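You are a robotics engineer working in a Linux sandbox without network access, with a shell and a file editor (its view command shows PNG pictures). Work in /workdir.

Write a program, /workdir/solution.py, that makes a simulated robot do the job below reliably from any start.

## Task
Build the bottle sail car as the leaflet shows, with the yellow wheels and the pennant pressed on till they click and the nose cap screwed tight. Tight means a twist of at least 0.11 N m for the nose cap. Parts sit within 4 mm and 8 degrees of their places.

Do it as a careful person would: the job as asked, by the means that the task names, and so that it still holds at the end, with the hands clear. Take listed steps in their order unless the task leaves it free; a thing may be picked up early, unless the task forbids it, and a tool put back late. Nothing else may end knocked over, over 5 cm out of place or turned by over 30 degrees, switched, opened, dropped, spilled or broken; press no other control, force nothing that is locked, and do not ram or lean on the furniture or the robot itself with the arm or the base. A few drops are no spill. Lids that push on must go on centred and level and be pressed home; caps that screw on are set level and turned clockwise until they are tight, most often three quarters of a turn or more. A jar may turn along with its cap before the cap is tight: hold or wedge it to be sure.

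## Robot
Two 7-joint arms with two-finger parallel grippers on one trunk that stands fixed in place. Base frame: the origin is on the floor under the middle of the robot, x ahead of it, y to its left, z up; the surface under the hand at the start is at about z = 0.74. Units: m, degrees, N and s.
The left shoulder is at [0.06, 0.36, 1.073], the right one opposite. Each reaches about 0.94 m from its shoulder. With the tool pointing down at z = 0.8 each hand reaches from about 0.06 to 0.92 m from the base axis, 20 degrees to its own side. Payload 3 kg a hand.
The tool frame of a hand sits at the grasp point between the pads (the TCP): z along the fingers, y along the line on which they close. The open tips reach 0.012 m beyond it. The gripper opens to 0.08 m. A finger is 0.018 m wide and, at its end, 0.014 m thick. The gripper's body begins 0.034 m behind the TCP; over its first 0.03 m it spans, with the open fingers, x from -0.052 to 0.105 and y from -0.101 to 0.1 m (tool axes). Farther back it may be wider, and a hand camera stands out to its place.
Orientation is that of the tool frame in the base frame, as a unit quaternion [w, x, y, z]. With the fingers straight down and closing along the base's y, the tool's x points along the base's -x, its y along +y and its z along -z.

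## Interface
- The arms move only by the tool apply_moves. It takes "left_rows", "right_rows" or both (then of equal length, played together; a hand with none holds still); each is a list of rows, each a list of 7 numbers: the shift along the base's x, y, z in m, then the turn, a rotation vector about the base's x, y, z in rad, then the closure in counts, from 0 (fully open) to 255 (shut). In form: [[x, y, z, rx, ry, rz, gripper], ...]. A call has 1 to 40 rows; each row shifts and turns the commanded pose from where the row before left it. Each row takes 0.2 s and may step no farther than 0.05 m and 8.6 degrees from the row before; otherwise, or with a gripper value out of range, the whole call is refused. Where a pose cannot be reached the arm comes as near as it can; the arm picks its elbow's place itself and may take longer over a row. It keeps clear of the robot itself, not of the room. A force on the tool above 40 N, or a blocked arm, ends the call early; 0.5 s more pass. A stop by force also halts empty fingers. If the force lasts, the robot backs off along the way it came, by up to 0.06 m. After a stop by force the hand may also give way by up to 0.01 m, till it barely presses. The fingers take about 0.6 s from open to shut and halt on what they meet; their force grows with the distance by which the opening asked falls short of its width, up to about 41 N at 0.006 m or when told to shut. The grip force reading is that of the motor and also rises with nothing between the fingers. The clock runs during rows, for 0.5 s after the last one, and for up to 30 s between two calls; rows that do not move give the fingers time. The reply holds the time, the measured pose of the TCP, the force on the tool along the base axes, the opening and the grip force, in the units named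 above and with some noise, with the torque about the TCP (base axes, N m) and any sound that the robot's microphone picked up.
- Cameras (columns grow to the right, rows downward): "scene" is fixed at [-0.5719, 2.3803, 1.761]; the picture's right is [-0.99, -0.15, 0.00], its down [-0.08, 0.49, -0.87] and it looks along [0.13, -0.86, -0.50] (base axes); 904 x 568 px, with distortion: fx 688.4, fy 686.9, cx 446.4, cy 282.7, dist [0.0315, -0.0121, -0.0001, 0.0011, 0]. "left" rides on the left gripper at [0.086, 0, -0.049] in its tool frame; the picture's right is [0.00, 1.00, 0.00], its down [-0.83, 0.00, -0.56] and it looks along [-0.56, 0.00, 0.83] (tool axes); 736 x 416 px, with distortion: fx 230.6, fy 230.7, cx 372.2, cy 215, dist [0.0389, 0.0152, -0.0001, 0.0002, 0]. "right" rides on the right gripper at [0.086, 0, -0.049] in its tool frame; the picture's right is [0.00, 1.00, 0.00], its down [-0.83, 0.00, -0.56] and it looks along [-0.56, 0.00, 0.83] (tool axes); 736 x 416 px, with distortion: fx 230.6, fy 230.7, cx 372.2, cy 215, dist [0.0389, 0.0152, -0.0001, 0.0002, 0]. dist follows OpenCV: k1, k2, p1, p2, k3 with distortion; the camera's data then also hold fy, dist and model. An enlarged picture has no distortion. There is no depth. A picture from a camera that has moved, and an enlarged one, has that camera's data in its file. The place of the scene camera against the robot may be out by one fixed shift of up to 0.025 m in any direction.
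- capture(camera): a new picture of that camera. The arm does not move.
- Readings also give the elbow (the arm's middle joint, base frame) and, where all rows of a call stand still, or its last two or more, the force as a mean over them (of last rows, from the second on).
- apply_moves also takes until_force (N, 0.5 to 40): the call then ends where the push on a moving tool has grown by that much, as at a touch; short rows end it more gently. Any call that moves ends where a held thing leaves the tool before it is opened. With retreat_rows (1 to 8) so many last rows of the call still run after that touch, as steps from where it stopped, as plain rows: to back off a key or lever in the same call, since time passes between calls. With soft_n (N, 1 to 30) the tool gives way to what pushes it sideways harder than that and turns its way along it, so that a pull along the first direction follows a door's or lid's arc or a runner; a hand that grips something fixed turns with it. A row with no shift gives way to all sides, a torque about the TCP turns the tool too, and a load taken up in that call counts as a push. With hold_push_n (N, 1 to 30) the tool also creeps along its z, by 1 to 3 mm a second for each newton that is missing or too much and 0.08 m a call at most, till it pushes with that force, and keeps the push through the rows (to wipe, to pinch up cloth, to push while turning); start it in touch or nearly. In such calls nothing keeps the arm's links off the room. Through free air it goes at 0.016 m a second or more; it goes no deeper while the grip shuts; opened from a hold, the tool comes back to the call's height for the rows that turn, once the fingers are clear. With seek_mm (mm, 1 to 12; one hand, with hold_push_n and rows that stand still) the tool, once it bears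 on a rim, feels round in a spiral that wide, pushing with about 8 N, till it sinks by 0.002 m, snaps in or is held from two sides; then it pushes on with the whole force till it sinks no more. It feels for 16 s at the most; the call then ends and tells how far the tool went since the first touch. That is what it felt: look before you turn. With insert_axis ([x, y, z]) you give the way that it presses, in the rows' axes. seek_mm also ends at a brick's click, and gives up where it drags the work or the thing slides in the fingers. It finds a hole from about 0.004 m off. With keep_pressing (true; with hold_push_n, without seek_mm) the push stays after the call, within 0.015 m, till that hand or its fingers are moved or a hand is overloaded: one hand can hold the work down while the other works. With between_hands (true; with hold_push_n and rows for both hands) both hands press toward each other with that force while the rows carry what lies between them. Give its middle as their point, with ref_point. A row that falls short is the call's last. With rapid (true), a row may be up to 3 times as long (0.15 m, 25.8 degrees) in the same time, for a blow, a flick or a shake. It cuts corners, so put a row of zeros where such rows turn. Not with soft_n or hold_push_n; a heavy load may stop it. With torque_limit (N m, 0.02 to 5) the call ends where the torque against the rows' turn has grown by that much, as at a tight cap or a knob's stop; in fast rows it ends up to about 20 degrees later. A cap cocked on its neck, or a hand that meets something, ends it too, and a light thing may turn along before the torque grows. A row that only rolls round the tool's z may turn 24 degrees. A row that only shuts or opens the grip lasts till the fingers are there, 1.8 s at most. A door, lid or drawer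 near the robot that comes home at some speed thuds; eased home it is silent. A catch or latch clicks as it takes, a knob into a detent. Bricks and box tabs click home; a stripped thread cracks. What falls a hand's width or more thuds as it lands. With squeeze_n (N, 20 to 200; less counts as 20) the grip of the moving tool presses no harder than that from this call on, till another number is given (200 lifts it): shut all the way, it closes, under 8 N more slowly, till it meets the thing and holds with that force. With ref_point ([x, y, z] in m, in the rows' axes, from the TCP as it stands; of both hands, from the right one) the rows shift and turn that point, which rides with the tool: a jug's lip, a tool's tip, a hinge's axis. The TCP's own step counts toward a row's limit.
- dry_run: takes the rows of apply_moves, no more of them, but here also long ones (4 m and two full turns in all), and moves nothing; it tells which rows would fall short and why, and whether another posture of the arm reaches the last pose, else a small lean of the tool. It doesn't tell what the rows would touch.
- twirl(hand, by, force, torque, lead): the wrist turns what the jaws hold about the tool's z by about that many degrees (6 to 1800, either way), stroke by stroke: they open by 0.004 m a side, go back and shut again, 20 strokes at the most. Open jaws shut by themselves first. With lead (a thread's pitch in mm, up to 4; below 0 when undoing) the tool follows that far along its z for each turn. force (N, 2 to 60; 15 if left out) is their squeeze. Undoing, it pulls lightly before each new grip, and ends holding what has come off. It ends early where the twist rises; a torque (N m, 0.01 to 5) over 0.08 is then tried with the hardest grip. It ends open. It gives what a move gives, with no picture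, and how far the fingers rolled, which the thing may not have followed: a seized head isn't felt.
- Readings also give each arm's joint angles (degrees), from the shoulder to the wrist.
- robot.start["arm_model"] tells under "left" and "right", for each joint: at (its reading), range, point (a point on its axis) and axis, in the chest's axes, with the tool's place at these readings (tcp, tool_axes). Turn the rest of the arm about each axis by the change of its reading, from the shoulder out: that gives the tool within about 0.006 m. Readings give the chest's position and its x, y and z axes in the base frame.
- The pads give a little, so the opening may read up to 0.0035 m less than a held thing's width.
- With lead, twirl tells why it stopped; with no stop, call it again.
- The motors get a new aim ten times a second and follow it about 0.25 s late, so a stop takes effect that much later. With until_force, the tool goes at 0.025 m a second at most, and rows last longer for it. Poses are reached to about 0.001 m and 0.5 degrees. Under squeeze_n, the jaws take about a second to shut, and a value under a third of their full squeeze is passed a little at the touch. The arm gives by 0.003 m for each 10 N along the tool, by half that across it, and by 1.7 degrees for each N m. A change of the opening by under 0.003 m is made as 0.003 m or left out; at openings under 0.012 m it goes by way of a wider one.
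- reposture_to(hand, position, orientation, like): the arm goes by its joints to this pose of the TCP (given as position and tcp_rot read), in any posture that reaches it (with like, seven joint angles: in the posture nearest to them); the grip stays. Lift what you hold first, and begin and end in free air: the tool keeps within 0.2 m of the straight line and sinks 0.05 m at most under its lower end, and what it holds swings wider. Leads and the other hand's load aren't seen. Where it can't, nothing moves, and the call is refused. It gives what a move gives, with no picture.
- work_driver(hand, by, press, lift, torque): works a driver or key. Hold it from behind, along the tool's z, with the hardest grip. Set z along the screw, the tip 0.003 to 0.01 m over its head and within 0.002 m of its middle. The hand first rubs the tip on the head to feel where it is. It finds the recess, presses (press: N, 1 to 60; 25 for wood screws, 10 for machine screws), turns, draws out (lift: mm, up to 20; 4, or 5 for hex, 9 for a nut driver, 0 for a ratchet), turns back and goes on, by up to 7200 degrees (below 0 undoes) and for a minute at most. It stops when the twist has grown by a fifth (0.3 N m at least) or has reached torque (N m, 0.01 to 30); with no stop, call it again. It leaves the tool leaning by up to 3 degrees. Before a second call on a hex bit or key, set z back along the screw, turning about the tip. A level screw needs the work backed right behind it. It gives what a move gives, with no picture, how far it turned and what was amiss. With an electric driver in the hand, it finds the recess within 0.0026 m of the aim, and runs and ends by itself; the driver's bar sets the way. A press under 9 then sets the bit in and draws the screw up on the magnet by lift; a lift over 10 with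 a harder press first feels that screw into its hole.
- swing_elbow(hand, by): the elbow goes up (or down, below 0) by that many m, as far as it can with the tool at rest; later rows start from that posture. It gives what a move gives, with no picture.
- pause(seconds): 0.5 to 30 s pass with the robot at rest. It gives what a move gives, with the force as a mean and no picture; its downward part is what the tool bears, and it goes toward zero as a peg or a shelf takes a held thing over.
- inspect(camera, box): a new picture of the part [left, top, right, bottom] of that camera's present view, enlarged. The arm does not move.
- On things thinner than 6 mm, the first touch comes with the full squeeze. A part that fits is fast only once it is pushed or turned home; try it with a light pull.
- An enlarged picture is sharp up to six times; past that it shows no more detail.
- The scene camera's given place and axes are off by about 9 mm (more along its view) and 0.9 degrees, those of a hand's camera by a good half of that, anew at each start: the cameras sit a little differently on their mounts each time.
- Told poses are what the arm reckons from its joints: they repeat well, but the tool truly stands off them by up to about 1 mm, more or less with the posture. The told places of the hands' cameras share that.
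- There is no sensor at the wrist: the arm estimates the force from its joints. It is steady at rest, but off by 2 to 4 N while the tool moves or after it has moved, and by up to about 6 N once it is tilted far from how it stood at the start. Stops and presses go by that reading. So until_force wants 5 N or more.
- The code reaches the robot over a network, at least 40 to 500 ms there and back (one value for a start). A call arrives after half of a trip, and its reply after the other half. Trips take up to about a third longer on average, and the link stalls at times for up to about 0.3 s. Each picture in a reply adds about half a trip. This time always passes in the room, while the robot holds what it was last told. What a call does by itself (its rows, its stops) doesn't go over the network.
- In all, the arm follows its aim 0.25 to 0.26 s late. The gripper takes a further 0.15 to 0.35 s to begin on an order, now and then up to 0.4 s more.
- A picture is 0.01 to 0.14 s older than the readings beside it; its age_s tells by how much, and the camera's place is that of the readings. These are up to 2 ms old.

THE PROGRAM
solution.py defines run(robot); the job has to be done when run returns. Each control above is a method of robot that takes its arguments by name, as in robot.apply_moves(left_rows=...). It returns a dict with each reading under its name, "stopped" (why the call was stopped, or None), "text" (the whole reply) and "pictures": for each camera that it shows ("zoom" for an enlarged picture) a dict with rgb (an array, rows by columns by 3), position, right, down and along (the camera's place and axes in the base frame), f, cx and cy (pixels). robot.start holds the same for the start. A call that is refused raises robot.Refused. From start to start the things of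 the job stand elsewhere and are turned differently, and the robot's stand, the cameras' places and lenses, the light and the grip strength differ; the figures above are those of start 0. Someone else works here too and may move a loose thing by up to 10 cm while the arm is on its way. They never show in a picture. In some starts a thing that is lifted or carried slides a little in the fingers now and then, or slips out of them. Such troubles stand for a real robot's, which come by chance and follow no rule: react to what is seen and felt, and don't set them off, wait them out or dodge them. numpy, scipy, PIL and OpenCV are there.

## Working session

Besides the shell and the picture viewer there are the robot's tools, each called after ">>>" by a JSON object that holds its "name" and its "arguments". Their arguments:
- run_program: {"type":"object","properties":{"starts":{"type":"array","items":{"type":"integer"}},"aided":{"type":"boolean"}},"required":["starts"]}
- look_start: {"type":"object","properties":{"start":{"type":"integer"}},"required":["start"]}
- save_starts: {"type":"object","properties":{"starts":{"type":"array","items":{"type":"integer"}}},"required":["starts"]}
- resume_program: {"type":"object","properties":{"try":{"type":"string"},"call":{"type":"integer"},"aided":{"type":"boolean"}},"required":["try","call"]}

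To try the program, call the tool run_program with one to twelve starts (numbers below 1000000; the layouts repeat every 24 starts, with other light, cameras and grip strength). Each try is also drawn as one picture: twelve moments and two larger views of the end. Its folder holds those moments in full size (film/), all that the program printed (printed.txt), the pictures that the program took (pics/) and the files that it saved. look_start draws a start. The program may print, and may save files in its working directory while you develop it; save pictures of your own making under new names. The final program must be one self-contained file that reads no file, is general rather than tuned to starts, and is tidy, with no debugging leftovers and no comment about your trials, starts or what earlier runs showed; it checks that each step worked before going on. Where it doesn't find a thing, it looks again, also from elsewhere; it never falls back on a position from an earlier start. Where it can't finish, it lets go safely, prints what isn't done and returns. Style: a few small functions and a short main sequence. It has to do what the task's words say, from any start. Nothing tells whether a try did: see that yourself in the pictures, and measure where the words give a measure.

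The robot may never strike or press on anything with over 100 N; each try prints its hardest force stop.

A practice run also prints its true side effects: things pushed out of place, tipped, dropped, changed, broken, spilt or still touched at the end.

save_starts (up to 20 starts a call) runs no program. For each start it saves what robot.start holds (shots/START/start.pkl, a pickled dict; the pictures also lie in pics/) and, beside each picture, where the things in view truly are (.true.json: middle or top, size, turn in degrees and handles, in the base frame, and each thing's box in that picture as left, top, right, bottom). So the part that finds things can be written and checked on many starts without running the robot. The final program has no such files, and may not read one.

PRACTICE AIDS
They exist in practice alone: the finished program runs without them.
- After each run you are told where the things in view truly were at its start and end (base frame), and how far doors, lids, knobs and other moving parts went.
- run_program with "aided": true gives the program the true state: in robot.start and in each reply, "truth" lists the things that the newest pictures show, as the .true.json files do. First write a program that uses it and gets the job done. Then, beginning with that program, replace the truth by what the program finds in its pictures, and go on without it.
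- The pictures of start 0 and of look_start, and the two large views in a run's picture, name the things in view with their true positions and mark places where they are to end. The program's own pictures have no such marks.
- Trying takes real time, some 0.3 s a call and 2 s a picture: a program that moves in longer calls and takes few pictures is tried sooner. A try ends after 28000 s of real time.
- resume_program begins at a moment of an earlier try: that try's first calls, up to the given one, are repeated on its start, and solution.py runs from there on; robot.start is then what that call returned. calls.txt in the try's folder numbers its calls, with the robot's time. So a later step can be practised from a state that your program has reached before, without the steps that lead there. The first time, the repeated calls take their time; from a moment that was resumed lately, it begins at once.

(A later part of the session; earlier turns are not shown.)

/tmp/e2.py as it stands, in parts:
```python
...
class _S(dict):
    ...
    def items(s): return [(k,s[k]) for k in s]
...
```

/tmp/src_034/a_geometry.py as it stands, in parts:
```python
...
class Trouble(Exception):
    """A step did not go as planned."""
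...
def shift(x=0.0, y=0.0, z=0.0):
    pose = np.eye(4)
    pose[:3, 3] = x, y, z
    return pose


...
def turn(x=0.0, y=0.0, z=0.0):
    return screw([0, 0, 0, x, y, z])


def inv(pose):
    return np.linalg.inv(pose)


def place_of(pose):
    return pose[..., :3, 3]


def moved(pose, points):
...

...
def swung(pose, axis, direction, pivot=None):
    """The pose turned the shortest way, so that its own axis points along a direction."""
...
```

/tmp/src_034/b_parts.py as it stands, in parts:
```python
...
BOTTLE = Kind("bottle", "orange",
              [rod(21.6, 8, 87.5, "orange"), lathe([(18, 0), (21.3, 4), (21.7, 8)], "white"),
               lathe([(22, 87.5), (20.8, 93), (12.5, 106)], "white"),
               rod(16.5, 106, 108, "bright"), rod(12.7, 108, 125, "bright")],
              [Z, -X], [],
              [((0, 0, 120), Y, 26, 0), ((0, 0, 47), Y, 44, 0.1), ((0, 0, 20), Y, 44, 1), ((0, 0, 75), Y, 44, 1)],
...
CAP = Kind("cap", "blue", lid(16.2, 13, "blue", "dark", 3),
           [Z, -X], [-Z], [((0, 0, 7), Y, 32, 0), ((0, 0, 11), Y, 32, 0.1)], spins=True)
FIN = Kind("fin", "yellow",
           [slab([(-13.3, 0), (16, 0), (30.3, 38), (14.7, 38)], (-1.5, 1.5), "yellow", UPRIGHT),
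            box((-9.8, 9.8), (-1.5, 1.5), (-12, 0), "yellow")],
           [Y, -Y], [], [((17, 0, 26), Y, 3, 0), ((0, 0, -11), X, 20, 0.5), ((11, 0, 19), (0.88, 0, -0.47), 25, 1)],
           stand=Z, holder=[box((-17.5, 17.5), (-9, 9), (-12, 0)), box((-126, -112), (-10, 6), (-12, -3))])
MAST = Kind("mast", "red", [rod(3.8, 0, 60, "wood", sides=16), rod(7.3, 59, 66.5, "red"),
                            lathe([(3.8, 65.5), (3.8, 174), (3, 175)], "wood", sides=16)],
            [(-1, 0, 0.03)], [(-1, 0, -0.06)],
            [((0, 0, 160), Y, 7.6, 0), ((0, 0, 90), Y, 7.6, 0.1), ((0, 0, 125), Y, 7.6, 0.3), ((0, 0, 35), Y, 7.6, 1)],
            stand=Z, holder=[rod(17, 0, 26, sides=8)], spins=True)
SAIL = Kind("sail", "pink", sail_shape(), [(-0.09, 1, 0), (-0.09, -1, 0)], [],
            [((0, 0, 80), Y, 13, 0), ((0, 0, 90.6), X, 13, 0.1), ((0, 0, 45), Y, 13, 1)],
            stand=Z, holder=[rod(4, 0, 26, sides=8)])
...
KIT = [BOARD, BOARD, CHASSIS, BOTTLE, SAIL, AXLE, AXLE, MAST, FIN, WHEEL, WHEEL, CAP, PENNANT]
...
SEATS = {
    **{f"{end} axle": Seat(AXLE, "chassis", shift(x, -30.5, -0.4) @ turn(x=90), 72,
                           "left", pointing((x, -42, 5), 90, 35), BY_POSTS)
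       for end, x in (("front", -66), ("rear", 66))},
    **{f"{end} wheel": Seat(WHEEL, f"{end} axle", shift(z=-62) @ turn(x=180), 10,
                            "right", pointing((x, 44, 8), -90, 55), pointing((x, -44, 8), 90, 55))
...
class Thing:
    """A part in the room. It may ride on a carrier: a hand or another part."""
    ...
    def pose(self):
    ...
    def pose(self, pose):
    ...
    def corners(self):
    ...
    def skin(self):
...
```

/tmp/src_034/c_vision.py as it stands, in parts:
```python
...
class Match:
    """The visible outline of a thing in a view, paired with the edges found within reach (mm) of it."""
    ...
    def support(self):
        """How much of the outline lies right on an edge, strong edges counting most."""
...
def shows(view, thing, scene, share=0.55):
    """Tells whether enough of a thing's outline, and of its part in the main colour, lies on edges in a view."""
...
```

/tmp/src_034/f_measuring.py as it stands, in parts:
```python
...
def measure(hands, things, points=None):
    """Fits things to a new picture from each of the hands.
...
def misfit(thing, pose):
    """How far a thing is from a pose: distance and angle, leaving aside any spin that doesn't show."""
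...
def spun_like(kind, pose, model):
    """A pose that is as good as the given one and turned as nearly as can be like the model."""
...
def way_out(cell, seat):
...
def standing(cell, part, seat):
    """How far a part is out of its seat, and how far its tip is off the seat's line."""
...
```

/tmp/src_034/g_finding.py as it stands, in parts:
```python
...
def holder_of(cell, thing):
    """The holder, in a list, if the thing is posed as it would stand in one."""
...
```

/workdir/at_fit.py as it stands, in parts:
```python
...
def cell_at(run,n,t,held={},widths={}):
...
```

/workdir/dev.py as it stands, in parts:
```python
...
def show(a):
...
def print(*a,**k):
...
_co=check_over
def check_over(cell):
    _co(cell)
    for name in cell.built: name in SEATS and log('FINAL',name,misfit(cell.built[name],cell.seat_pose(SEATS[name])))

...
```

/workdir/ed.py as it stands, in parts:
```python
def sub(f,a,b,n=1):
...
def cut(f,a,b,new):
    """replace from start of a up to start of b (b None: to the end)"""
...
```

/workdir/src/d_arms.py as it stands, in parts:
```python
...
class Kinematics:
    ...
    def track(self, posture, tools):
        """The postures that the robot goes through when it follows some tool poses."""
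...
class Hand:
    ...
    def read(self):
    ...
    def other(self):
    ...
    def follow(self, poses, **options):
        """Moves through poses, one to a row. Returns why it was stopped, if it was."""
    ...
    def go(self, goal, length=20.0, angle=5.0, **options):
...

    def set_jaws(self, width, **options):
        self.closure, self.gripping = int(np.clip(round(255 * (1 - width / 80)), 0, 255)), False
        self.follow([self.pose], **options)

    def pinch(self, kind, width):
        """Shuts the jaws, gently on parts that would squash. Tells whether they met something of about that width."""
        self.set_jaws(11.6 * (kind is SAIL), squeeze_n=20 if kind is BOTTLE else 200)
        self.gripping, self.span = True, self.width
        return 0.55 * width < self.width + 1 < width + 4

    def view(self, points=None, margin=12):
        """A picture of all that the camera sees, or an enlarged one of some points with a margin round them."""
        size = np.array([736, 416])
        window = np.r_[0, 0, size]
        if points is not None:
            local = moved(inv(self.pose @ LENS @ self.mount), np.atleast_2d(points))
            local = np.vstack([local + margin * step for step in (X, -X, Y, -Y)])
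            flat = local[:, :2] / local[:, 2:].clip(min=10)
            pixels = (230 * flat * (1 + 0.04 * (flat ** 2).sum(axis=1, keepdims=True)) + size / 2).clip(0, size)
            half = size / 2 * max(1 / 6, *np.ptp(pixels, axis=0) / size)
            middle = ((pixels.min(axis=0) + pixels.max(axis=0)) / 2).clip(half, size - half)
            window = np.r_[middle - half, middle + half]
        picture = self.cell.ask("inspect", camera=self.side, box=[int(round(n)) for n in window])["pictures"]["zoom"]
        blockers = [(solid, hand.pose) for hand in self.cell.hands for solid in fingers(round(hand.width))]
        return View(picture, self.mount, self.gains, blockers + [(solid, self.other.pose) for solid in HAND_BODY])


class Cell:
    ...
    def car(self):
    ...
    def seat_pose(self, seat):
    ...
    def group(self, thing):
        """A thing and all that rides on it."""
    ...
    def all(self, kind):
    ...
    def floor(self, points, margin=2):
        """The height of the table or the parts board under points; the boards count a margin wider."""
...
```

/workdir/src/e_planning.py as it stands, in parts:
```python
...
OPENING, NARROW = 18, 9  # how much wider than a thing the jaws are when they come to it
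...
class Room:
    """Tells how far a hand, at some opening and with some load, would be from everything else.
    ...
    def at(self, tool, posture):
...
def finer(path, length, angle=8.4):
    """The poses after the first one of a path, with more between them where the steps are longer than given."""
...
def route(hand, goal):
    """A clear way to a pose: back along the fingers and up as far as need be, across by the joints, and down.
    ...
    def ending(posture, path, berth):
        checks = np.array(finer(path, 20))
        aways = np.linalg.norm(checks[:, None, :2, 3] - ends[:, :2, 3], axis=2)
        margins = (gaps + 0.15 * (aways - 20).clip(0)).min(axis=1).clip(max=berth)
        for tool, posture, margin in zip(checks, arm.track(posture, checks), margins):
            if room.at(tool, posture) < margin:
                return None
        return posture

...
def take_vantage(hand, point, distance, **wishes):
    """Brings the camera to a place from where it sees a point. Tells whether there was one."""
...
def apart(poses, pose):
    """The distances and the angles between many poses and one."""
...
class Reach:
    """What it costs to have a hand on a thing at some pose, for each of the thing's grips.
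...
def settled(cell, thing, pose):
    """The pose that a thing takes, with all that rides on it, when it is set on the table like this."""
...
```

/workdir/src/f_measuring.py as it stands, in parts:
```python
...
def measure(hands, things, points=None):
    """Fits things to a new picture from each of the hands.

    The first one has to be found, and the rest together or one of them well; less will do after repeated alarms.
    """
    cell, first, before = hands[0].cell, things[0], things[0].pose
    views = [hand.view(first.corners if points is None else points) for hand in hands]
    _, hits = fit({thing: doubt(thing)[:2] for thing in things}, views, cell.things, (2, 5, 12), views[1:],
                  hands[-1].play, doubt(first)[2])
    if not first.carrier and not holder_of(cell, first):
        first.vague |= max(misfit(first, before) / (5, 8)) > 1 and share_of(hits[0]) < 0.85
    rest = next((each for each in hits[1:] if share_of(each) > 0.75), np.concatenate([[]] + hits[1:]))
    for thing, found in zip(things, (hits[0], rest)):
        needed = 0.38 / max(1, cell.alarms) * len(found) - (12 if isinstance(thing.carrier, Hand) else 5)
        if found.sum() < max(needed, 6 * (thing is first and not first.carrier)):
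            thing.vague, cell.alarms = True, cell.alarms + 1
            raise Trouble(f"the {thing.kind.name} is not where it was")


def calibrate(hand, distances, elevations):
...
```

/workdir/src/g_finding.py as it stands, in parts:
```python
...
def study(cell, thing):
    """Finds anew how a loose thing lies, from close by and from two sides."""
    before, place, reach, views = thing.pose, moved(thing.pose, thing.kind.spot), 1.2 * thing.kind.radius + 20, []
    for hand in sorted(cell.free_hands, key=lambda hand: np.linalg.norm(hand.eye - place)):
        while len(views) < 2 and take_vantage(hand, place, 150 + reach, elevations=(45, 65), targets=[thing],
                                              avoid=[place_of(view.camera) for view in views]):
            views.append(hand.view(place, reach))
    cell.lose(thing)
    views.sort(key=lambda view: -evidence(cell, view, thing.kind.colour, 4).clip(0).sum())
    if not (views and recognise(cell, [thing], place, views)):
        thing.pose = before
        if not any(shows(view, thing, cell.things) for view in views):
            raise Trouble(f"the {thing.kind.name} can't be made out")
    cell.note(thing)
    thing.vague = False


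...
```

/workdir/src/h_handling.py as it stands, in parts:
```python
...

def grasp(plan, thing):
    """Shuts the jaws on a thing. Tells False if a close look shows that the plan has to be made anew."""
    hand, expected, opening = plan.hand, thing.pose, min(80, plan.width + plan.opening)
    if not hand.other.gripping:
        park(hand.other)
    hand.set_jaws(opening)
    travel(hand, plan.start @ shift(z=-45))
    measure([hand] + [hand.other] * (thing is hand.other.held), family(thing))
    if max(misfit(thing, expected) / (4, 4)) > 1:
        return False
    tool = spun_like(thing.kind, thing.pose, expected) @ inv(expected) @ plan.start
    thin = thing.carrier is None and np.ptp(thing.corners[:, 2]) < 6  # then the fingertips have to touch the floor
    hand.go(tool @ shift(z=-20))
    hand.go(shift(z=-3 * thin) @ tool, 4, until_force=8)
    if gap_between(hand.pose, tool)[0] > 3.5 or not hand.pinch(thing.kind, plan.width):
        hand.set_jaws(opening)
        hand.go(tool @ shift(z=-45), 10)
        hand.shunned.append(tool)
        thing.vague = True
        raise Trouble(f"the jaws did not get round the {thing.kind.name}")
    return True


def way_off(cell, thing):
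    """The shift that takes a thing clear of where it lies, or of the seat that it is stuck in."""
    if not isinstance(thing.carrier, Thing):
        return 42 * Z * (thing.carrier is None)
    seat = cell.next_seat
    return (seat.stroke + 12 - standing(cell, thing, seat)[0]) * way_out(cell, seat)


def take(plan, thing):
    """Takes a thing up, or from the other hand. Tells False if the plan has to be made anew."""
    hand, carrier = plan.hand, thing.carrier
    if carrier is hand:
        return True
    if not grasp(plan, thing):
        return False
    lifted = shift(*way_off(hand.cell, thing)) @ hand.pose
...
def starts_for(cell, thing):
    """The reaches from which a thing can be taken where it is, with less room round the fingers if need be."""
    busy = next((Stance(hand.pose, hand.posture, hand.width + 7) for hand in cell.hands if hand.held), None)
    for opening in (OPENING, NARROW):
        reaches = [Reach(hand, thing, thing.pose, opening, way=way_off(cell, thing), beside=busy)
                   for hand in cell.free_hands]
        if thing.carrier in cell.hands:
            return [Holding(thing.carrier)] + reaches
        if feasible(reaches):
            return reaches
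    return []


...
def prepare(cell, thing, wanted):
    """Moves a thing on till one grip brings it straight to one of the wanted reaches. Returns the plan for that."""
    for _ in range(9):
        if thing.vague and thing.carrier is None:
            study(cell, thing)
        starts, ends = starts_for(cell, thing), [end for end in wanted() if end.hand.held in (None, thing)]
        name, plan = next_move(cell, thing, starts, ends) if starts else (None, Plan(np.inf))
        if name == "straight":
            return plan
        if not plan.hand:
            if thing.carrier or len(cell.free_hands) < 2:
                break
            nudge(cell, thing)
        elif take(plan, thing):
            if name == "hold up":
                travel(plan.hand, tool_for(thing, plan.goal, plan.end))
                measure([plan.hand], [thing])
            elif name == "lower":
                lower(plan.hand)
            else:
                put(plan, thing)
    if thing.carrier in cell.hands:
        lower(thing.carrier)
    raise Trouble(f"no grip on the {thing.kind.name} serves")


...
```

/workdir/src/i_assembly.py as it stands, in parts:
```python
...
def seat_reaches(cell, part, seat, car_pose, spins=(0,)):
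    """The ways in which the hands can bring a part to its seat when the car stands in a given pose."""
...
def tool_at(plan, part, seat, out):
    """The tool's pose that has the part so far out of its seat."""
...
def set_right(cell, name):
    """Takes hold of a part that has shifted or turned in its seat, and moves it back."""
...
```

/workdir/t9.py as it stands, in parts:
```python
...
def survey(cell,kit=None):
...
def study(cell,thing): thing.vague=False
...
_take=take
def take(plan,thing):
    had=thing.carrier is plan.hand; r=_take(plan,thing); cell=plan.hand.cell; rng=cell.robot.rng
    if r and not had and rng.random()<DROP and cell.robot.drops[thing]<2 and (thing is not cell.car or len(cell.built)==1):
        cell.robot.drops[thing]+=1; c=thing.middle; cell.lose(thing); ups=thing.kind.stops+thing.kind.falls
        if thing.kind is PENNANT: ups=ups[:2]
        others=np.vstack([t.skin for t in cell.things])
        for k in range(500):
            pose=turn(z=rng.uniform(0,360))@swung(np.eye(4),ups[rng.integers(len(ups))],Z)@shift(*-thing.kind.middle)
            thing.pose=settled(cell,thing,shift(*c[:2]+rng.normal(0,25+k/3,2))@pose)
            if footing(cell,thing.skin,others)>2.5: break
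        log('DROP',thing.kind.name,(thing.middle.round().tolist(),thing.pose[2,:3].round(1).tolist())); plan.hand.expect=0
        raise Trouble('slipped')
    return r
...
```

View /tmp/m.png

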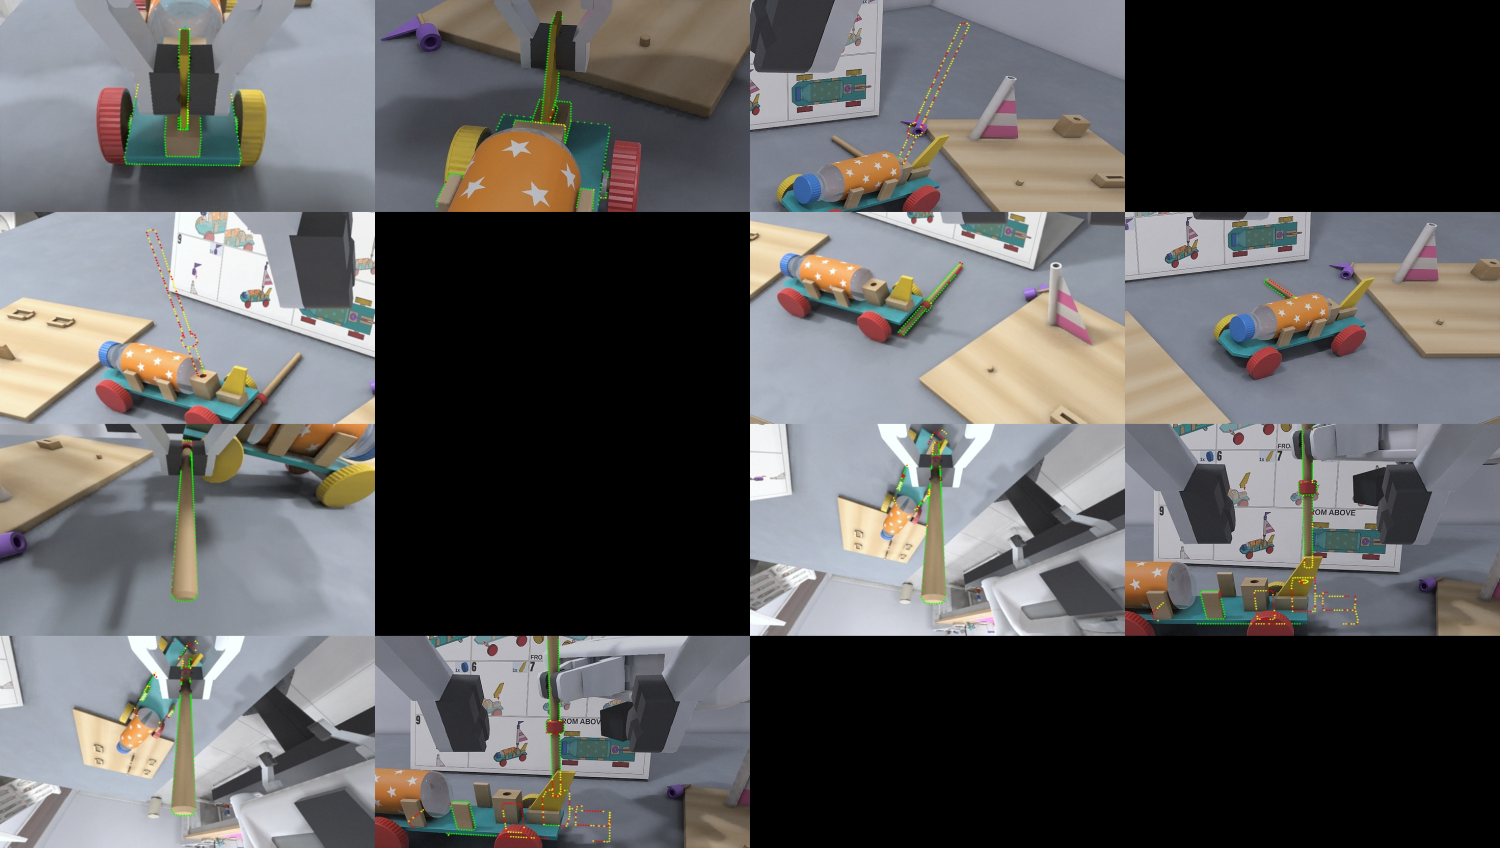

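```bash
cd /workdir; awk '$2>1078 && $2<1109' runs/035_start214/postures.txt | awk '{print $1,$2,"q",$3,$4,$5,$6,$7,$8,$9,"p",$13,$17,$21,"z",$12,$16,$20,"F",$22,$23,$24}'; awk '$1>1084 && $1<1106' runs/035_start214/log.txt | sed -E 's/ +/ /g' | cut -c1-250; cat > /tmp/q2.py <<'E'
exec(open('at_fit.py').read())
cell=cell_at('035_start214',120,1085.7,held={'right':MAST},widths={'right':6.8})
h=cell.right; m=h.held; seat=SEATS['mast']
print(cell.built.keys(), cell.car.middle)
plan=prepare(cell,m,lambda: seat_reaches(cell,m,seat,cell.car.pose))
goal=tool_at(plan,m,seat,41); print(place_of(goal),goal[:3,2])
legs=route(h,goal); room=Room(h,h.width,h.other,h.load)
for leg in legs:
    P=finer([h.pose]+leg,18)
    for T,q in zip(P,h.arm.track(h.posture,P)):
        M=T@m.offset
        print(place_of(T).round(),T[:3,2].round(1),'foot',place_of(M).round(),'top',moved(M,(0,0,175)).round(),'gap %.0f'%room.at(T,q),q.round())
E
python /tmp/q2.py 2>&1 | tail -60
```

```text
right 1079.8 q 19.5 64.9 1.5 54.0 2.1 71.7 -163.2 p 756.2 -92.2 799.8 z -0.193 -0.0082 -0.9812 F 0.5 -1.2 0.3
right 1081.1 q 19.5 66.4 1.7 55.3 1.7 68.7 -163.4 p 751.8 -91.4 773.3 z -0.187 -0.0109 -0.9823 F 0.7 -1.9 1.4
right 1082.7 q 20.9 67.3 -0.4 56.5 3.9 66.5 -164.3 p 747.5 -91.3 754.8 z -0.1851 -0.0088 -0.9827 F 0.6 -1.7 1.1
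right 1083.9 q 20.9 67.3 -0.4 56.5 3.9 66.5 -164.3 p 747.5 -91.3 754.7 z -0.1851 -0.0088 -0.9827 F 0.5 -1.5 1.0
right 1085.7 q 20.6 62.3 -0.1 59.3 3.5 68.6 -164.0 p 748.1 -91.5 796.8 z -0.1831 -0.0088 -0.983 F -0.1 -1.2 -0.2
right 1095.1 q 9.0 64.7 -0.6 56.2 52.0 97.2 -5.0 p 703.8 -90.7 859.9 z -0.5348 0.7038 -0.4676 F -1.0 -1.4 -0.4
right 1100.1 q 7.8 60.1 1.2 67.0 68.6 100.2 49.3 p 685.3 -58.5 902.2 z -0.4883 0.8573 -0.163 F 0.6 -1.9 2.3
left 1105.7 q 12.5 26.5 30.9 119.6 -53.4 32.6 83.6 p 517.3 -51.4 883.1 z 0.3389 0.0036 -0.9408 F 1.3 3.2 1.3
right 1108.3 q 8.0 61.4 1.5 66.3 68.7 100.0 49.9 p 684.0 -54.2 893.3 z -0.4922 0.8564 -0.1557 F -0.3 -1.0 2.3
1085.7 fit#120 (0.3s) mast 0.97/115 d=[-0. -0.6 1.6 -0.4 0.6 -0.1]
1085.7 line_up plan(right c=2.16 w=7.6 at [748. -93. 756.] z[-0.2 -0. -1. ] x[ 1. 0. -0.2] -> [687. -58. 862.] z[-0.5 0.9 -0.2] x[-0.1 0.2 1. ]) mast 
1105.7 fit#121 (1.1s) mast 0.88/136 d=[-0.5 -0.9 -0.2 -0.4 -0.2 0.5] chassis 0.38/88 d=[-3.3 3.4 0.6 -0.3 0.1 -1. ]
1105.7 stands 39.33807803851518 5.815087161971467
[750. -91. 809.] [-0.2 -0.  -1. ] foot [659. -97. 801.] top [834. -87. 800.] gap -6 [  21.   62.   -0.   59.    4.   70. -164.]
[753. -91. 821.] [-0.2 -0.  -1. ] foot [662. -96. 814.] top [836. -87. 812.] gap -6 [  20.   61.   -0.   58.    3.   71. -164.]
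[755. -91. 834.] [-0.2 -0.  -1. ] foot [664. -96. 826.] top [839. -87. 824.] gap -0 [  20.   61.   -0.   57.    3.   73. -164.]
[757. -91. 846.] [-0.2 -0.  -1. ] foot [666. -96. 838.] top [841. -87. 837.] gap 11 [  20.   60.   -0.   56.    3.   74. -164.]
[757. -91. 846.] [-0.2 -0.  -1. ] foot [666. -96. 838.] top [841. -87. 837.] gap 11 [  20.   60.   -0.   56.    3.   74. -164.]
[757. -91. 846.] [-0.2 -0.  -1. ] foot [666. -96. 838.] top [841. -87. 837.] gap 11 [  20.   60.   -0.   56.    3.   74. -164.]
[754. -92. 843.] [-0.2  0.  -1. ] foot [663. -87. 838.] top [838. -97. 832.] gap 12 [  20.   60.   -0.   56.    5.   75. -159.]
[751. -93. 840.] [-0.2  0.  -1. ] foot [661. -78. 837.] top [ 833. -107.  827.] gap 15 [  20.   61.   -1.   56.    7.   75. -153.]
[748. -93. 838.] [-0.2  0.1 -1. ] foot [660. -68. 837.] top [ 828. -116.  822.] gap 19 [  20.   61.   -1.   56.    9.   76. -148.]
[746. -94. 836.] [-0.3  0.1 -1. ] foot [661. -60. 837.] top [ 822. -126.  818.] gap 22 [  19.   61.   -1.   56.   11.   77. -143.]
[743. -94. 834.] [-0.3  0.1 -1. ] foot [662. -51. 838.] top [ 814. -134.  814.] gap 22 [  19.   61.   -1.   56.   13.   77. -137.]
[740. -94. 832.] [-0.3  0.1 -0.9] foot [665. -43. 839.] top [ 806. -142.  810.] gap 19 [  19.   61.   -2.   56.   15.   78. -132.]
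[737. -95. 831.] [-0.3  0.2 -0.9] foot [668. -35. 839.] top [ 797. -149.  807.] gap 17 [  19.   61.   -2.   56.   17.   79. -127.]
[735. -95. 829.] [-0.3  0.2 -0.9] foot [673. -28. 840.] top [ 788. -155.  804.] gap 16 [  18.   62.   -2.   56.   18.   80. -121.]
[732. -95. 828.] [-0.4  0.2 -0.9] foot [678. -22. 841.] top [ 778. -160.  802.] gap 14 [  18.   62.   -2.   56.   20.   80. -116.]
[730. -95. 828.] [-0.4  0.2 -0.9] foot [683. -17. 841.] top [ 767. -165.  800.] gap 15 [  18.   62.   -2.   56.   22.   81. -111.]
[727. -94. 827.] [-0.4  0.3 -0.9] foot [690. -12. 841.] top [ 756. -169.  799.] gap 15 [  17.   62.   -2.   56.   24.   82. -105.]
[725. -94. 827.] [-0.4  0.3 -0.9] foot [696.  -9. 841.] top [ 745. -171.  799.] gap 17 [  17.   62.   -3.   56.   26.   83. -100.]
[723. -94. 827.] [-0.4  0.3 -0.8] foot [703.  -6. 841.] top [ 734. -173.  799.] gap 16 [ 17.  62.  -3.  56.  27.  84. -94.]
[721. -94. 827.] [-0.4  0.3 -0.8] foot [711.  -4. 841.] top [ 723. -174.  801.] gap 14 [ 16.  63.  -3.  56.  29.  84. -89.]
[719. -93. 828.] [-0.4  0.4 -0.8] foot [718.  -3. 840.] top [ 712. -174.  803.] gap 11 [ 16.  63.  -3.  56.  31.  85. -84.]
[718. -93. 829.] [-0.5  0.4 -0.8] foot [723.  -2. 839.] top [ 704. -173.  805.] gap 9 [ 16.  63.  -3.  56.  32.  86. -79.]
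[716. -93. 829.] [-0.5  0.4 -0.8] foot [728.  -3. 838.] top [ 696. -172.  808.] gap 9 [ 16.  63.  -3.  56.  33.  86. -75.]
[715. -92. 830.] [-0.5  0.4 -0.8] foot [733.  -3. 837.] top [ 689. -170.  811.] gap 11 [ 15.  63.  -3.  56.  35.  87. -71.]
[714. -92. 831.] [-0.5  0.4 -0.8] foot [738.  -4. 835.] top [ 682. -168.  814.] gap 7 [ 15.  63.  -3.  56.  36.  88. -67.]
[713. -92. 832.] [-0.5  0.5 -0.7] foot [743.  -6. 834.] top [ 675. -166.  818.] gap 4 [ 15.  63.  -3.  56.  37.  88. -63.]
[712. -92. 833.] [-0.5  0.5 -0.7] foot [747.  -7. 832.] top [ 669. -164.  823.] gap 2 [ 15.  63.  -3.  56.  38.  89. -59.]
[711. -91. 835.] [-0.5  0.5 -0.7] foot [751. -10. 830.] top [ 663. -161.  828.] gap 2 [ 14.  63.  -3.  56.  39.  90. -55.]
[710. -91. 836.] [-0.5  0.5 -0.7] foot [755. -12. 828.] top [ 658. -158.  833.] gap 4 [ 14.  63.  -3.  56.  41.  90. -51.]
[709. -91. 838.] [-0.5  0.5 -0.7] foot [758. -15. 826.] top [ 653. -154.  838.] gap 6 [ 14.  64.  -3.  56.  42.  91. -47.]
[708. -91. 840.] [-0.5  0.6 -0.7] foot [761. -18. 824.] top [ 649. -151.  844.] gap 9 [ 13.  64.  -3.  56.  43.  91. -42.]
[708. -91. 842.] [-0.5  0.6 -0.6] foot [763. -21. 821.] top [ 646. -147.  851.] gap 11 [ 13.  64.  -3.  56.  44.  92. -38.]
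[707. -90. 844.] [-0.5  0.6 -0.6] foot [765. -24. 819.] top [ 643. -143.  857.] gap 12 [ 13.  64.  -3.  56.  45.  93. -34.]
[707. -90. 846.] [-0.5  0.6 -0.6] foot [767. -28. 816.] top [ 640. -139.  864.] gap 11 [ 12.  64.  -3.  56.  47.  94. -30.]
[706. -90. 848.] [-0.5  0.6 -0.6] foot [768. -31. 814.] top [ 639. -135.  871.] gap 9 [ 12.  64.  -3.  56.  48.  94. -26.]
[706. -90. 850.] [-0.5  0.6 -0.6] foot [768. -35. 812.] top [ 638. -132.  878.] gap 13 [ 12.  64.  -3.  56.  49.  95. -22.]
[705. -90. 853.] [-0.5  0.7 -0.5] foot [768. -39. 810.] top [ 637. -128.  885.] gap 16 [ 11.  64.  -3.  56.  50.  95. -17.]
[705. -90. 856.] [-0.5  0.7 -0.5] foot [767. -43. 808.] top [ 638. -124.  893.] gap 19 [ 11.  64.  -3.  56.  51.  96. -13.]
[705. -90. 858.] [-0.5  0.7 -0.5] foot [766. -47. 806.] top [ 638. -120.  900.] gap 22 [11. 64. -3. 56. 52. 97. -9.]
[705. -91. 861.] [-0.5  0.7 -0.5] foot [764. -50. 804.] top [ 640. -117.  908.] gap 25 [10. 64. -3. 56. 53. 97. -5.]
[705. -91. 864.] [-0.5  0.7 -0.5] foot [762. -54. 803.] top [ 642. -113.  915.] gap 26 [10. 64. -3. 57. 55. 98. -1.]
[705. -91. 867.] [-0.5  0.7 -0.4] foot [760. -58. 802.] top [ 645. -110.  923.] gap 26 [10. 64. -3. 56. 56. 99.  4.]
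[705. -92. 870.] [-0.5  0.7 -0.4] foot [757. -61. 801.] top [ 648. -107.  930.] gap 25 [ 9. 64. -3. 57. 57. 99.  8.]
[706. -92. 874.] [-0.5  0.8 -0.4] foot [753. -65. 801.] top [ 652. -105.  937.] gap 26 [  9.  65.  -2.  57.  58. 100.  12.]
[706. -93. 877.] [-0.5  0.8 -0.4] foot [750. -68. 801.] top [ 656. -102.  944.] gap 23 [  8.  65.  -2.  57.  59. 100.  16.]
[706. -93. 881.] [-0.5  0.8 -0.3] foot [746. -72. 801.] top [ 661. -100.  951.] gap 20 [  8.  65.  -2.  57.  60. 101.  20.]
[707. -94. 884.] [-0.5  0.8 -0.3] foot [741. -75. 802.] top [666. -98. 958.] gap 16 [  8.  65.  -2.  57.  61. 102.  25.]
[707. -95. 888.] [-0.5  0.8 -0.3] foot [737. -78. 803.] top [672. -97. 964.] gap 16 [  7.  65.  -2.  57.  62. 102.  29.]
[708. -96. 892.] [-0.5  0.8 -0.3] foot [732. -81. 805.] top [677. -96. 971.] gap 18 [  7.  65.  -2.  57.  63. 103.  33.]
[709. -97. 896.] [-0.5  0.8 -0.3] foot [727. -84. 807.] top [684. -95. 976.] gap 23 [  6.  65.  -1.  57.  64. 104.  37.]
[709. -98. 900.] [-0.5  0.8 -0.2] foot [721. -87. 810.] top [690. -94. 982.] gap 26 [  6.  65.  -1.  57.  65. 104.  42.]
[710. -99. 904.] [-0.5  0.8 -0.2] foot [716. -90. 813.] top [697. -94. 987.] gap 25 [  6.  65.  -1.  57.  66. 105.  46.]
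[ 711. -101.  908.] [-0.5  0.8 -0.2] foot [711. -92. 817.] top [704. -94. 992.] gap 19 [  5.  65.  -1.  57.  67. 105.  50.]
[ 712. -101.  911.] [-0.5  0.9 -0.2] foot [707. -94. 820.] top [708. -94. 995.] gap 15 [  5.  65.  -1.  57.  68. 106.  53.]
[ 712. -101.  911.] [-0.5  0.9 -0.2] foot [707. -94. 820.] top [708. -94. 995.] gap 15 [  5.  65.  -1.  57.  68. 106.  53.]
[ 712. -101.  911.] [-0.5  0.9 -0.2] foot [707. -94. 820.] top [708. -94. 995.] gap 15 [  5.  65.  -1.  57.  68. 106.  53.]
[706. -91. 909.] [-0.5  0.9 -0.2] foot [701. -83. 818.] top [702. -83. 993.] gap 11 [  6.  64.  -0.  60.  68. 104.  52.]
[699. -80. 907.] [-0.5  0.9 -0.2] foot [695. -73. 816.] top [696. -73. 991.] gap 12 [  7.  62.  -0.  62.  68. 103.  51.]
[693. -69. 905.] [-0.5  0.9 -0.2] foot [689. -62. 814.] top [690. -62. 989.] gap 15 [  8.  61.  -0.  64.  69. 102.  51.]
[687. -59. 903.] [-0.5  0.9 -0.2] foot [682. -51. 811.] top [684. -51. 986.] gap 5 [  8.  61.   0.  66.  69. 101.  50.]
```

```bash
cd /workdir; grep -h "squeeze_n" runs/03*_*/log.txt | grep -c . ; grep -H "squeeze_n" runs/03*_*/log.txt | grep stopped | cut -c1-220; for d in runs/028_* runs/03*_*; do awk -v d=$(basename $d) '/check_over/ {k=1} k && /fit#.*chassis.*pennant/ {s=$0; gsub(/d=\[[^]]*\]/,"",s); gsub(/ +/," ",s); print d,s}' $d/log.txt; done | cut -c1-260; cat ed.py; sed -n 1,149p src/a_geometry.py | grep -A6 -E "^def (swung|line|gap_between)"
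```

```text
616
runs/035_start171/log.txt:1563.7      r 1 {'squeeze_n': 200} [ 769.2 -242.2  762. ] w25.8 F [ 1.1 -1.7  0. ] M [0.23, 0.16, -0.07] stopped in row 1 (right hand): the force on the tool passed its limit at 40 N (the readin
033_start163 1686.8 fit#143 (14.5s) chassis 0.84/288 bottle 0.86/66 sail 0.97/71 axle 0.93/54 axle 0.92/53 mast 0.62/40 fin 0.94/47 yellow wheel 0.89/55 yellow wheel 0.90/30 cap 0.92/38 pennant 0.99/70 
033_start171 1906.5 fit#152 (26.8s) chassis 0.84/123 bottle 0.81/67 sail 0.91/75 axle 0.83/54 axle 0.97/58 mast 0.50/38 fin 0.88/52 yellow wheel 0.71/41 yellow wheel 0.85/27 cap 0.93/43 pennant 0.99/84 
033_start171 1973.5 fit#154 (29.8s) chassis 0.85/120 bottle 0.80/69 sail 0.96/75 axle 0.85/55 axle 1.00/58 mast 0.51/37 fin 0.88/50 yellow wheel 0.79/34 yellow wheel 0.81/27 cap 0.95/43 pennant 0.96/83 
033_start171 2047.8 fit#156 (19.7s) chassis 0.82/122 bottle 0.72/69 sail 0.92/75 axle 0.85/55 axle 0.98/58 mast 0.49/39 fin 0.86/49 yellow wheel 0.62/40 yellow wheel 0.85/27 cap 0.95/42 pennant 0.91/112 
034_start188 2213.3 fit#193 (29.6s) chassis 0.77/264 bottle 0.81/140 sail 0.92/111 axle 0.94/48 axle 1.00/51 mast 0.68/38 fin 0.70/30 yellow wheel 0.89/35 yellow wheel 0.78/45 cap 0.92/36 pennant 0.95/62 
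034_start189 1790.6 fit#148 (12.2s) chassis 0.89/114 bottle 0.80/138 sail 0.96/194 axle 0.89/55 axle 0.93/54 mast 0.70/40 fin 0.94/47 yellow wheel 0.88/34 yellow wheel 0.86/37 cap 0.95/38 pennant 0.97/68 
034_start191 1728.8 fit#157 (16.2s) chassis 0.85/114 bottle 0.92/132 sail 0.91/152 axle 0.96/53 axle 0.93/54 mast 0.70/37 fin 0.96/47 yellow wheel 0.89/53 yellow wheel 0.86/35 cap 0.95/38 pennant 0.99/73 
034_start191 1780.8 fit#159 (10.2s) chassis 0.86/109 bottle 0.87/131 sail 0.95/152 axle 0.96/53 axle 0.93/54 mast 0.70/37 fin 0.96/48 yellow wheel 0.83/59 yellow wheel 0.86/36 cap 0.97/40 pennant 0.99/74 
def sub(f,a,b,n=1):
    import glob
    f=glob.glob(f'/workdir/src/{f}_*.py')[0] if len(f)==1 else f
    s=open(f).read(); assert s.count(a)>=1,(f,a); open(f,'w').write(s.replace(a,b) if n==0 else s.replace(a,b,n))
def cut(f,a,b,new):
    """replace from start of a up to start of b (b None: to the end)"""
    import glob
    f=glob.glob(f'/workdir/src/{f}_*.py')[0] if len(f)==1 else f
    s=open(f).read(); i=s.index(a); j=len(s) if b is None else s.index(b,i+1); open(f,'w').write(s[:i]+new+s[j:])
def gap_between(start, end):
    """How far apart two poses are: distance and angle."""
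    return np.linalg.norm(step_between(start, end).reshape(2, 3), axis=1)


def stepped(pose, step):
    return shift(*place_of(pose)) @ screw(step) @ shift(*-place_of(pose)) @ pose
--
def line(start, end, length=45.0, angle=8.0):
    """Evenly spaced poses after start, up to end."""
    count = max(1, int(np.ceil(max(gap_between(start, end) / (length, angle)))))
    return [stepped(start, step_between(start, end) * (i + 1) / count) for i in range(count)]


def swung(pose, axis, direction, pivot=None):
    """The pose turned the shortest way, so that its own axis points along a direction."""
    rotation = Rotation.align_vectors([direction], [pose[:3, :3] @ axis])[0]
    about = shift(*(place_of(pose) if pivot is None else pivot))
    return about @ turn(*rotation.as_rotvec(degrees=True)) @ inv(about) @ pose
```

```bash
cd /workdir; cp -r src /tmp/src_035; cat > /tmp/p.py <<'E'
from ed import *
cut('d','    def set_jaws(','    def view(','''    def set_jaws(self, width, **options):
        self.closure, self.gripping = int(np.clip(round(255 * (1 - width / 80)), 0, 255)), False
        return self.follow([self.pose], **options)

    def pinch(self, kind, width):
        """Shuts the jaws, gently on what would squash and on thin edges. Tells whether they met about that width."""
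        edgewise = kind is FIN and width > 10
        stop = self.set_jaws(11.6 if kind is SAIL else (width - 3) * edgewise,
                             squeeze_n=20 if kind is BOTTLE or edgewise else 200)
        self.gripping, self.span = True, self.width
        return not stop and 0.55 * width < self.width + 1 < width + 4

''')
sub('h','''def grasp(plan, thing):''','''def lay_flat(cell, thing):
    """Lays the model of a thin thing that lies on the floor right onto it. Tells whether the thing is such a one."""
    heights = thing.corners[:, 2] - cell.floor(thing.middle)
    if thin := thing.carrier is None and heights.max() < 6.5:
        up = max(thing.kind.stops, key=lambda up: up @ thing.pose[2, :3])
        thing.pose = settled(cell, thing, swung(thing.pose, up, Z, thing.middle))
    return thin


def grasp(plan, thing):''')
sub('h','''    tool = spun_like(thing.kind, thing.pose, expected) @ inv(expected) @ plan.start
    thin = thing.carrier is None and np.ptp(thing.corners[:, 2]) < 6  # then the fingertips have to touch the floor
''','''    thin = lay_flat(hand.cell, thing)  # then the fingertips have to touch the floor
    tool = spun_like(thing.kind, thing.pose, expected) @ inv(expected) @ plan.start
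''')
sub('h','''    hand.go(shift(z=-3 * thin) @ tool, 4, until_force=8)''','''    hand.go(shift(z=-3 * thin) @ tool, 2 if thin else 4, until_force=6 if thin else 8)''')
cut('h','def way_off(','def take(','''def way_off(cell, thing):
    """The shift that takes a thing clear of where it lies and of what overhangs it, or of the seat it is stuck in."""
    if isinstance(thing.carrier, Thing):
        seat = cell.next_seat
        return (seat.stroke + 12 - standing(cell, thing, seat)[0]) * way_out(cell, seat)
    if thing.carrier or holder_of(cell, thing):
        return 42 * Z * (thing.carrier is None)
    others = np.vstack([other.skin for other in cell.things if other not in cell.group(thing)])
    above, points = cKDTree(others[others[:, 2] > thing.corners[:, 2].max()]), thing.skin[:, None]
    ways = [turn(z=towards)[:3, :3] @ (aside, 0, 42) for aside in (0, 20, 40) for towards in range(0, 360, 45)]
    return max(ways, key=lambda way: min(6, above.query(points + np.outer(np.linspace(0.25, 1.5, 8), way),
                                                        distance_upper_bound=6)[0].min()))


''')
sub('h','''            study(cell, thing)
        starts, ends''','''            study(cell, thing)
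        lay_flat(cell, thing)
        starts, ends''')
sub('h','''    for opening in (OPENING, NARROW):
        reaches = [Reach(hand, thing, thing.pose, opening, way=way_off(cell, thing), beside=busy)
                   for hand in cell.free_hands]
''','''    way = way_off(cell, thing)
    for opening in (OPENING, NARROW):
        reaches = [Reach(hand, thing, thing.pose, opening, way=way, beside=busy) for hand in cell.free_hands]
''')
sub('e','''        margins = (gaps + 0.15 * (aways - 20).clip(0)).min(axis=1).clip(max=berth)
        for tool, posture, margin in zip(checks, arm.track(posture, checks), margins):
''','''        turns = np.transpose([apart(checks, end)[1] for end in ends])
        margins = np.maximum(gaps + 0.15 * (aways - 20).clip(0), (gaps + turns / 3).clip(max=5.5)).min(axis=1)
        for tool, posture, margin in zip(checks, arm.track(posture, checks), margins.clip(max=berth)):
''')
sub('g','''    """Finds anew how a loose thing lies, from close by and from two sides."""''','''    """Finds anew how a loose thing lies, from close by and from two sides. After repeated alarms a far look will do."""''')
sub('g','''        thing.pose = before
        if not any(shows(view, thing, cell.things) for view in views):
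            raise''','''        thing.pose = before
        if cell.alarms < 2 and not any(shows(view, thing, cell.things) for view in views):
            cell.alarms += 1
            raise''')
sub('f','''    """Fits things to a new picture from each of the hands.
''','''    """Fits things to a new picture from each of the hands, and returns the hits for each.
''')
sub('f','''            raise Trouble(f"the {thing.kind.name} is not where it was")
''','''            raise Trouble(f"the {thing.kind.name} is not where it was")
    return hits
''')
cut('i','def check_over(',None,'''def look_over(cell):
    """Measures the car from two sides. Returns the names of the parts that don't show where they were."""
    parts = cell.group(cell.car)
    for hand in cell.hands:
        take_vantage(hand, cell.car.middle + 60 * Z, 330, avoid=[hand.other.eye], targets=parts)
    hits = dict(zip(parts, measure(cell.hands, parts, np.vstack([part.corners for part in parts]))))
    return [name for name, part in cell.built.items() if hits[part].sum() < 0.3 * (len(hits[part]) - 10)]


def trace_bottle(cell):
    """Finds by its cap how far the bottle has slid forward in its cradle."""
    bottle, cap = cell.built["bottle"], cell.built["cap"]
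    caps = [Thing(CAP, cell.seat_pose(SEATS["bottle"]) @ shift(z=out) @ cap.offset) for out in range(0, 70, 2)]
    views = [hand.view([each.middle for each in caps], 25) for hand in cell.hands]
    best = max(caps, key=lambda each: sum(Match(view, each, 3, []).support() for view in views))
    bottle.pose = best.pose @ inv(cap.offset)


def check_over(cell):
    """Looks the built car over, and sets right what is askew."""
    for _ in range(6):
        survey(cell)
        if "cap" in (unseen := look_over(cell)):
            trace_bottle(cell)
            unseen = look_over(cell)
        askew = [name for name in ("bottle", "fin", "pennant", "sail")
                 if name in cell.built and max(misfit(cell.built[name], cell.seat_pose(SEATS[name])) / (3, 4)) > 1]
        if askew:
            set_right(cell, askew[0])
        elif unseen:
            raise Trouble(f"the {unseen[0]} does not show in its seat")
        else:
            return
    raise Trouble(f"the {askew[0]} stays askew")
''')
E
python /tmp/p.py; awk 'length>120{print FILENAME": "FNR}' src/*.py; grep -n "def measure\|measure" fake.py t9.py | head; cat > /tmp/q2.py <<'E'
exec(open('at_fit.py').read())
cell=cell_at('035_start214',119,1079.8)
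m=cell.all(MAST)[0]; t=time.time(); print(m.middle,way_off(cell,m),time.time()-t)
for x in cell.things:
    if x.kind in KIT[2:] and not x.carrier: t=time.time(); print(x.kind.name,way_off(cell,x),'%.2f'%(time.time()-t))
print(cKDTree(np.zeros((0,3))).query(np.ones((2,2,3)),distance_upper_bound=6)[0].min())
seat=SEATS['mast']; print(show(prepare(cell,m,lambda: seat_reaches(cell,m,seat,cell.car.pose))))
E
python /tmp/q2.py 2>&1 | tail
```

```text
[743.7 -92.9 747.9] [ -0. -40.  42.] 0.09303879737854004
pennant [ 0.  0. 42.] 0.06
mast [ -0. -40.  42.] 0.09
chassis [ 0.  0. 42.] 0.12
sail [ 0.  0. 42.] 0.00
inf
plan(right c=2.16 w=7.6 at [748. -93. 756.] z[-0.2 -0.  -1. ] x[ 1.   0.  -0.2] -> [687. -58. 862.] z[-0.5  0.9 -0.2] x[-0.1  0.2  1. ])
```

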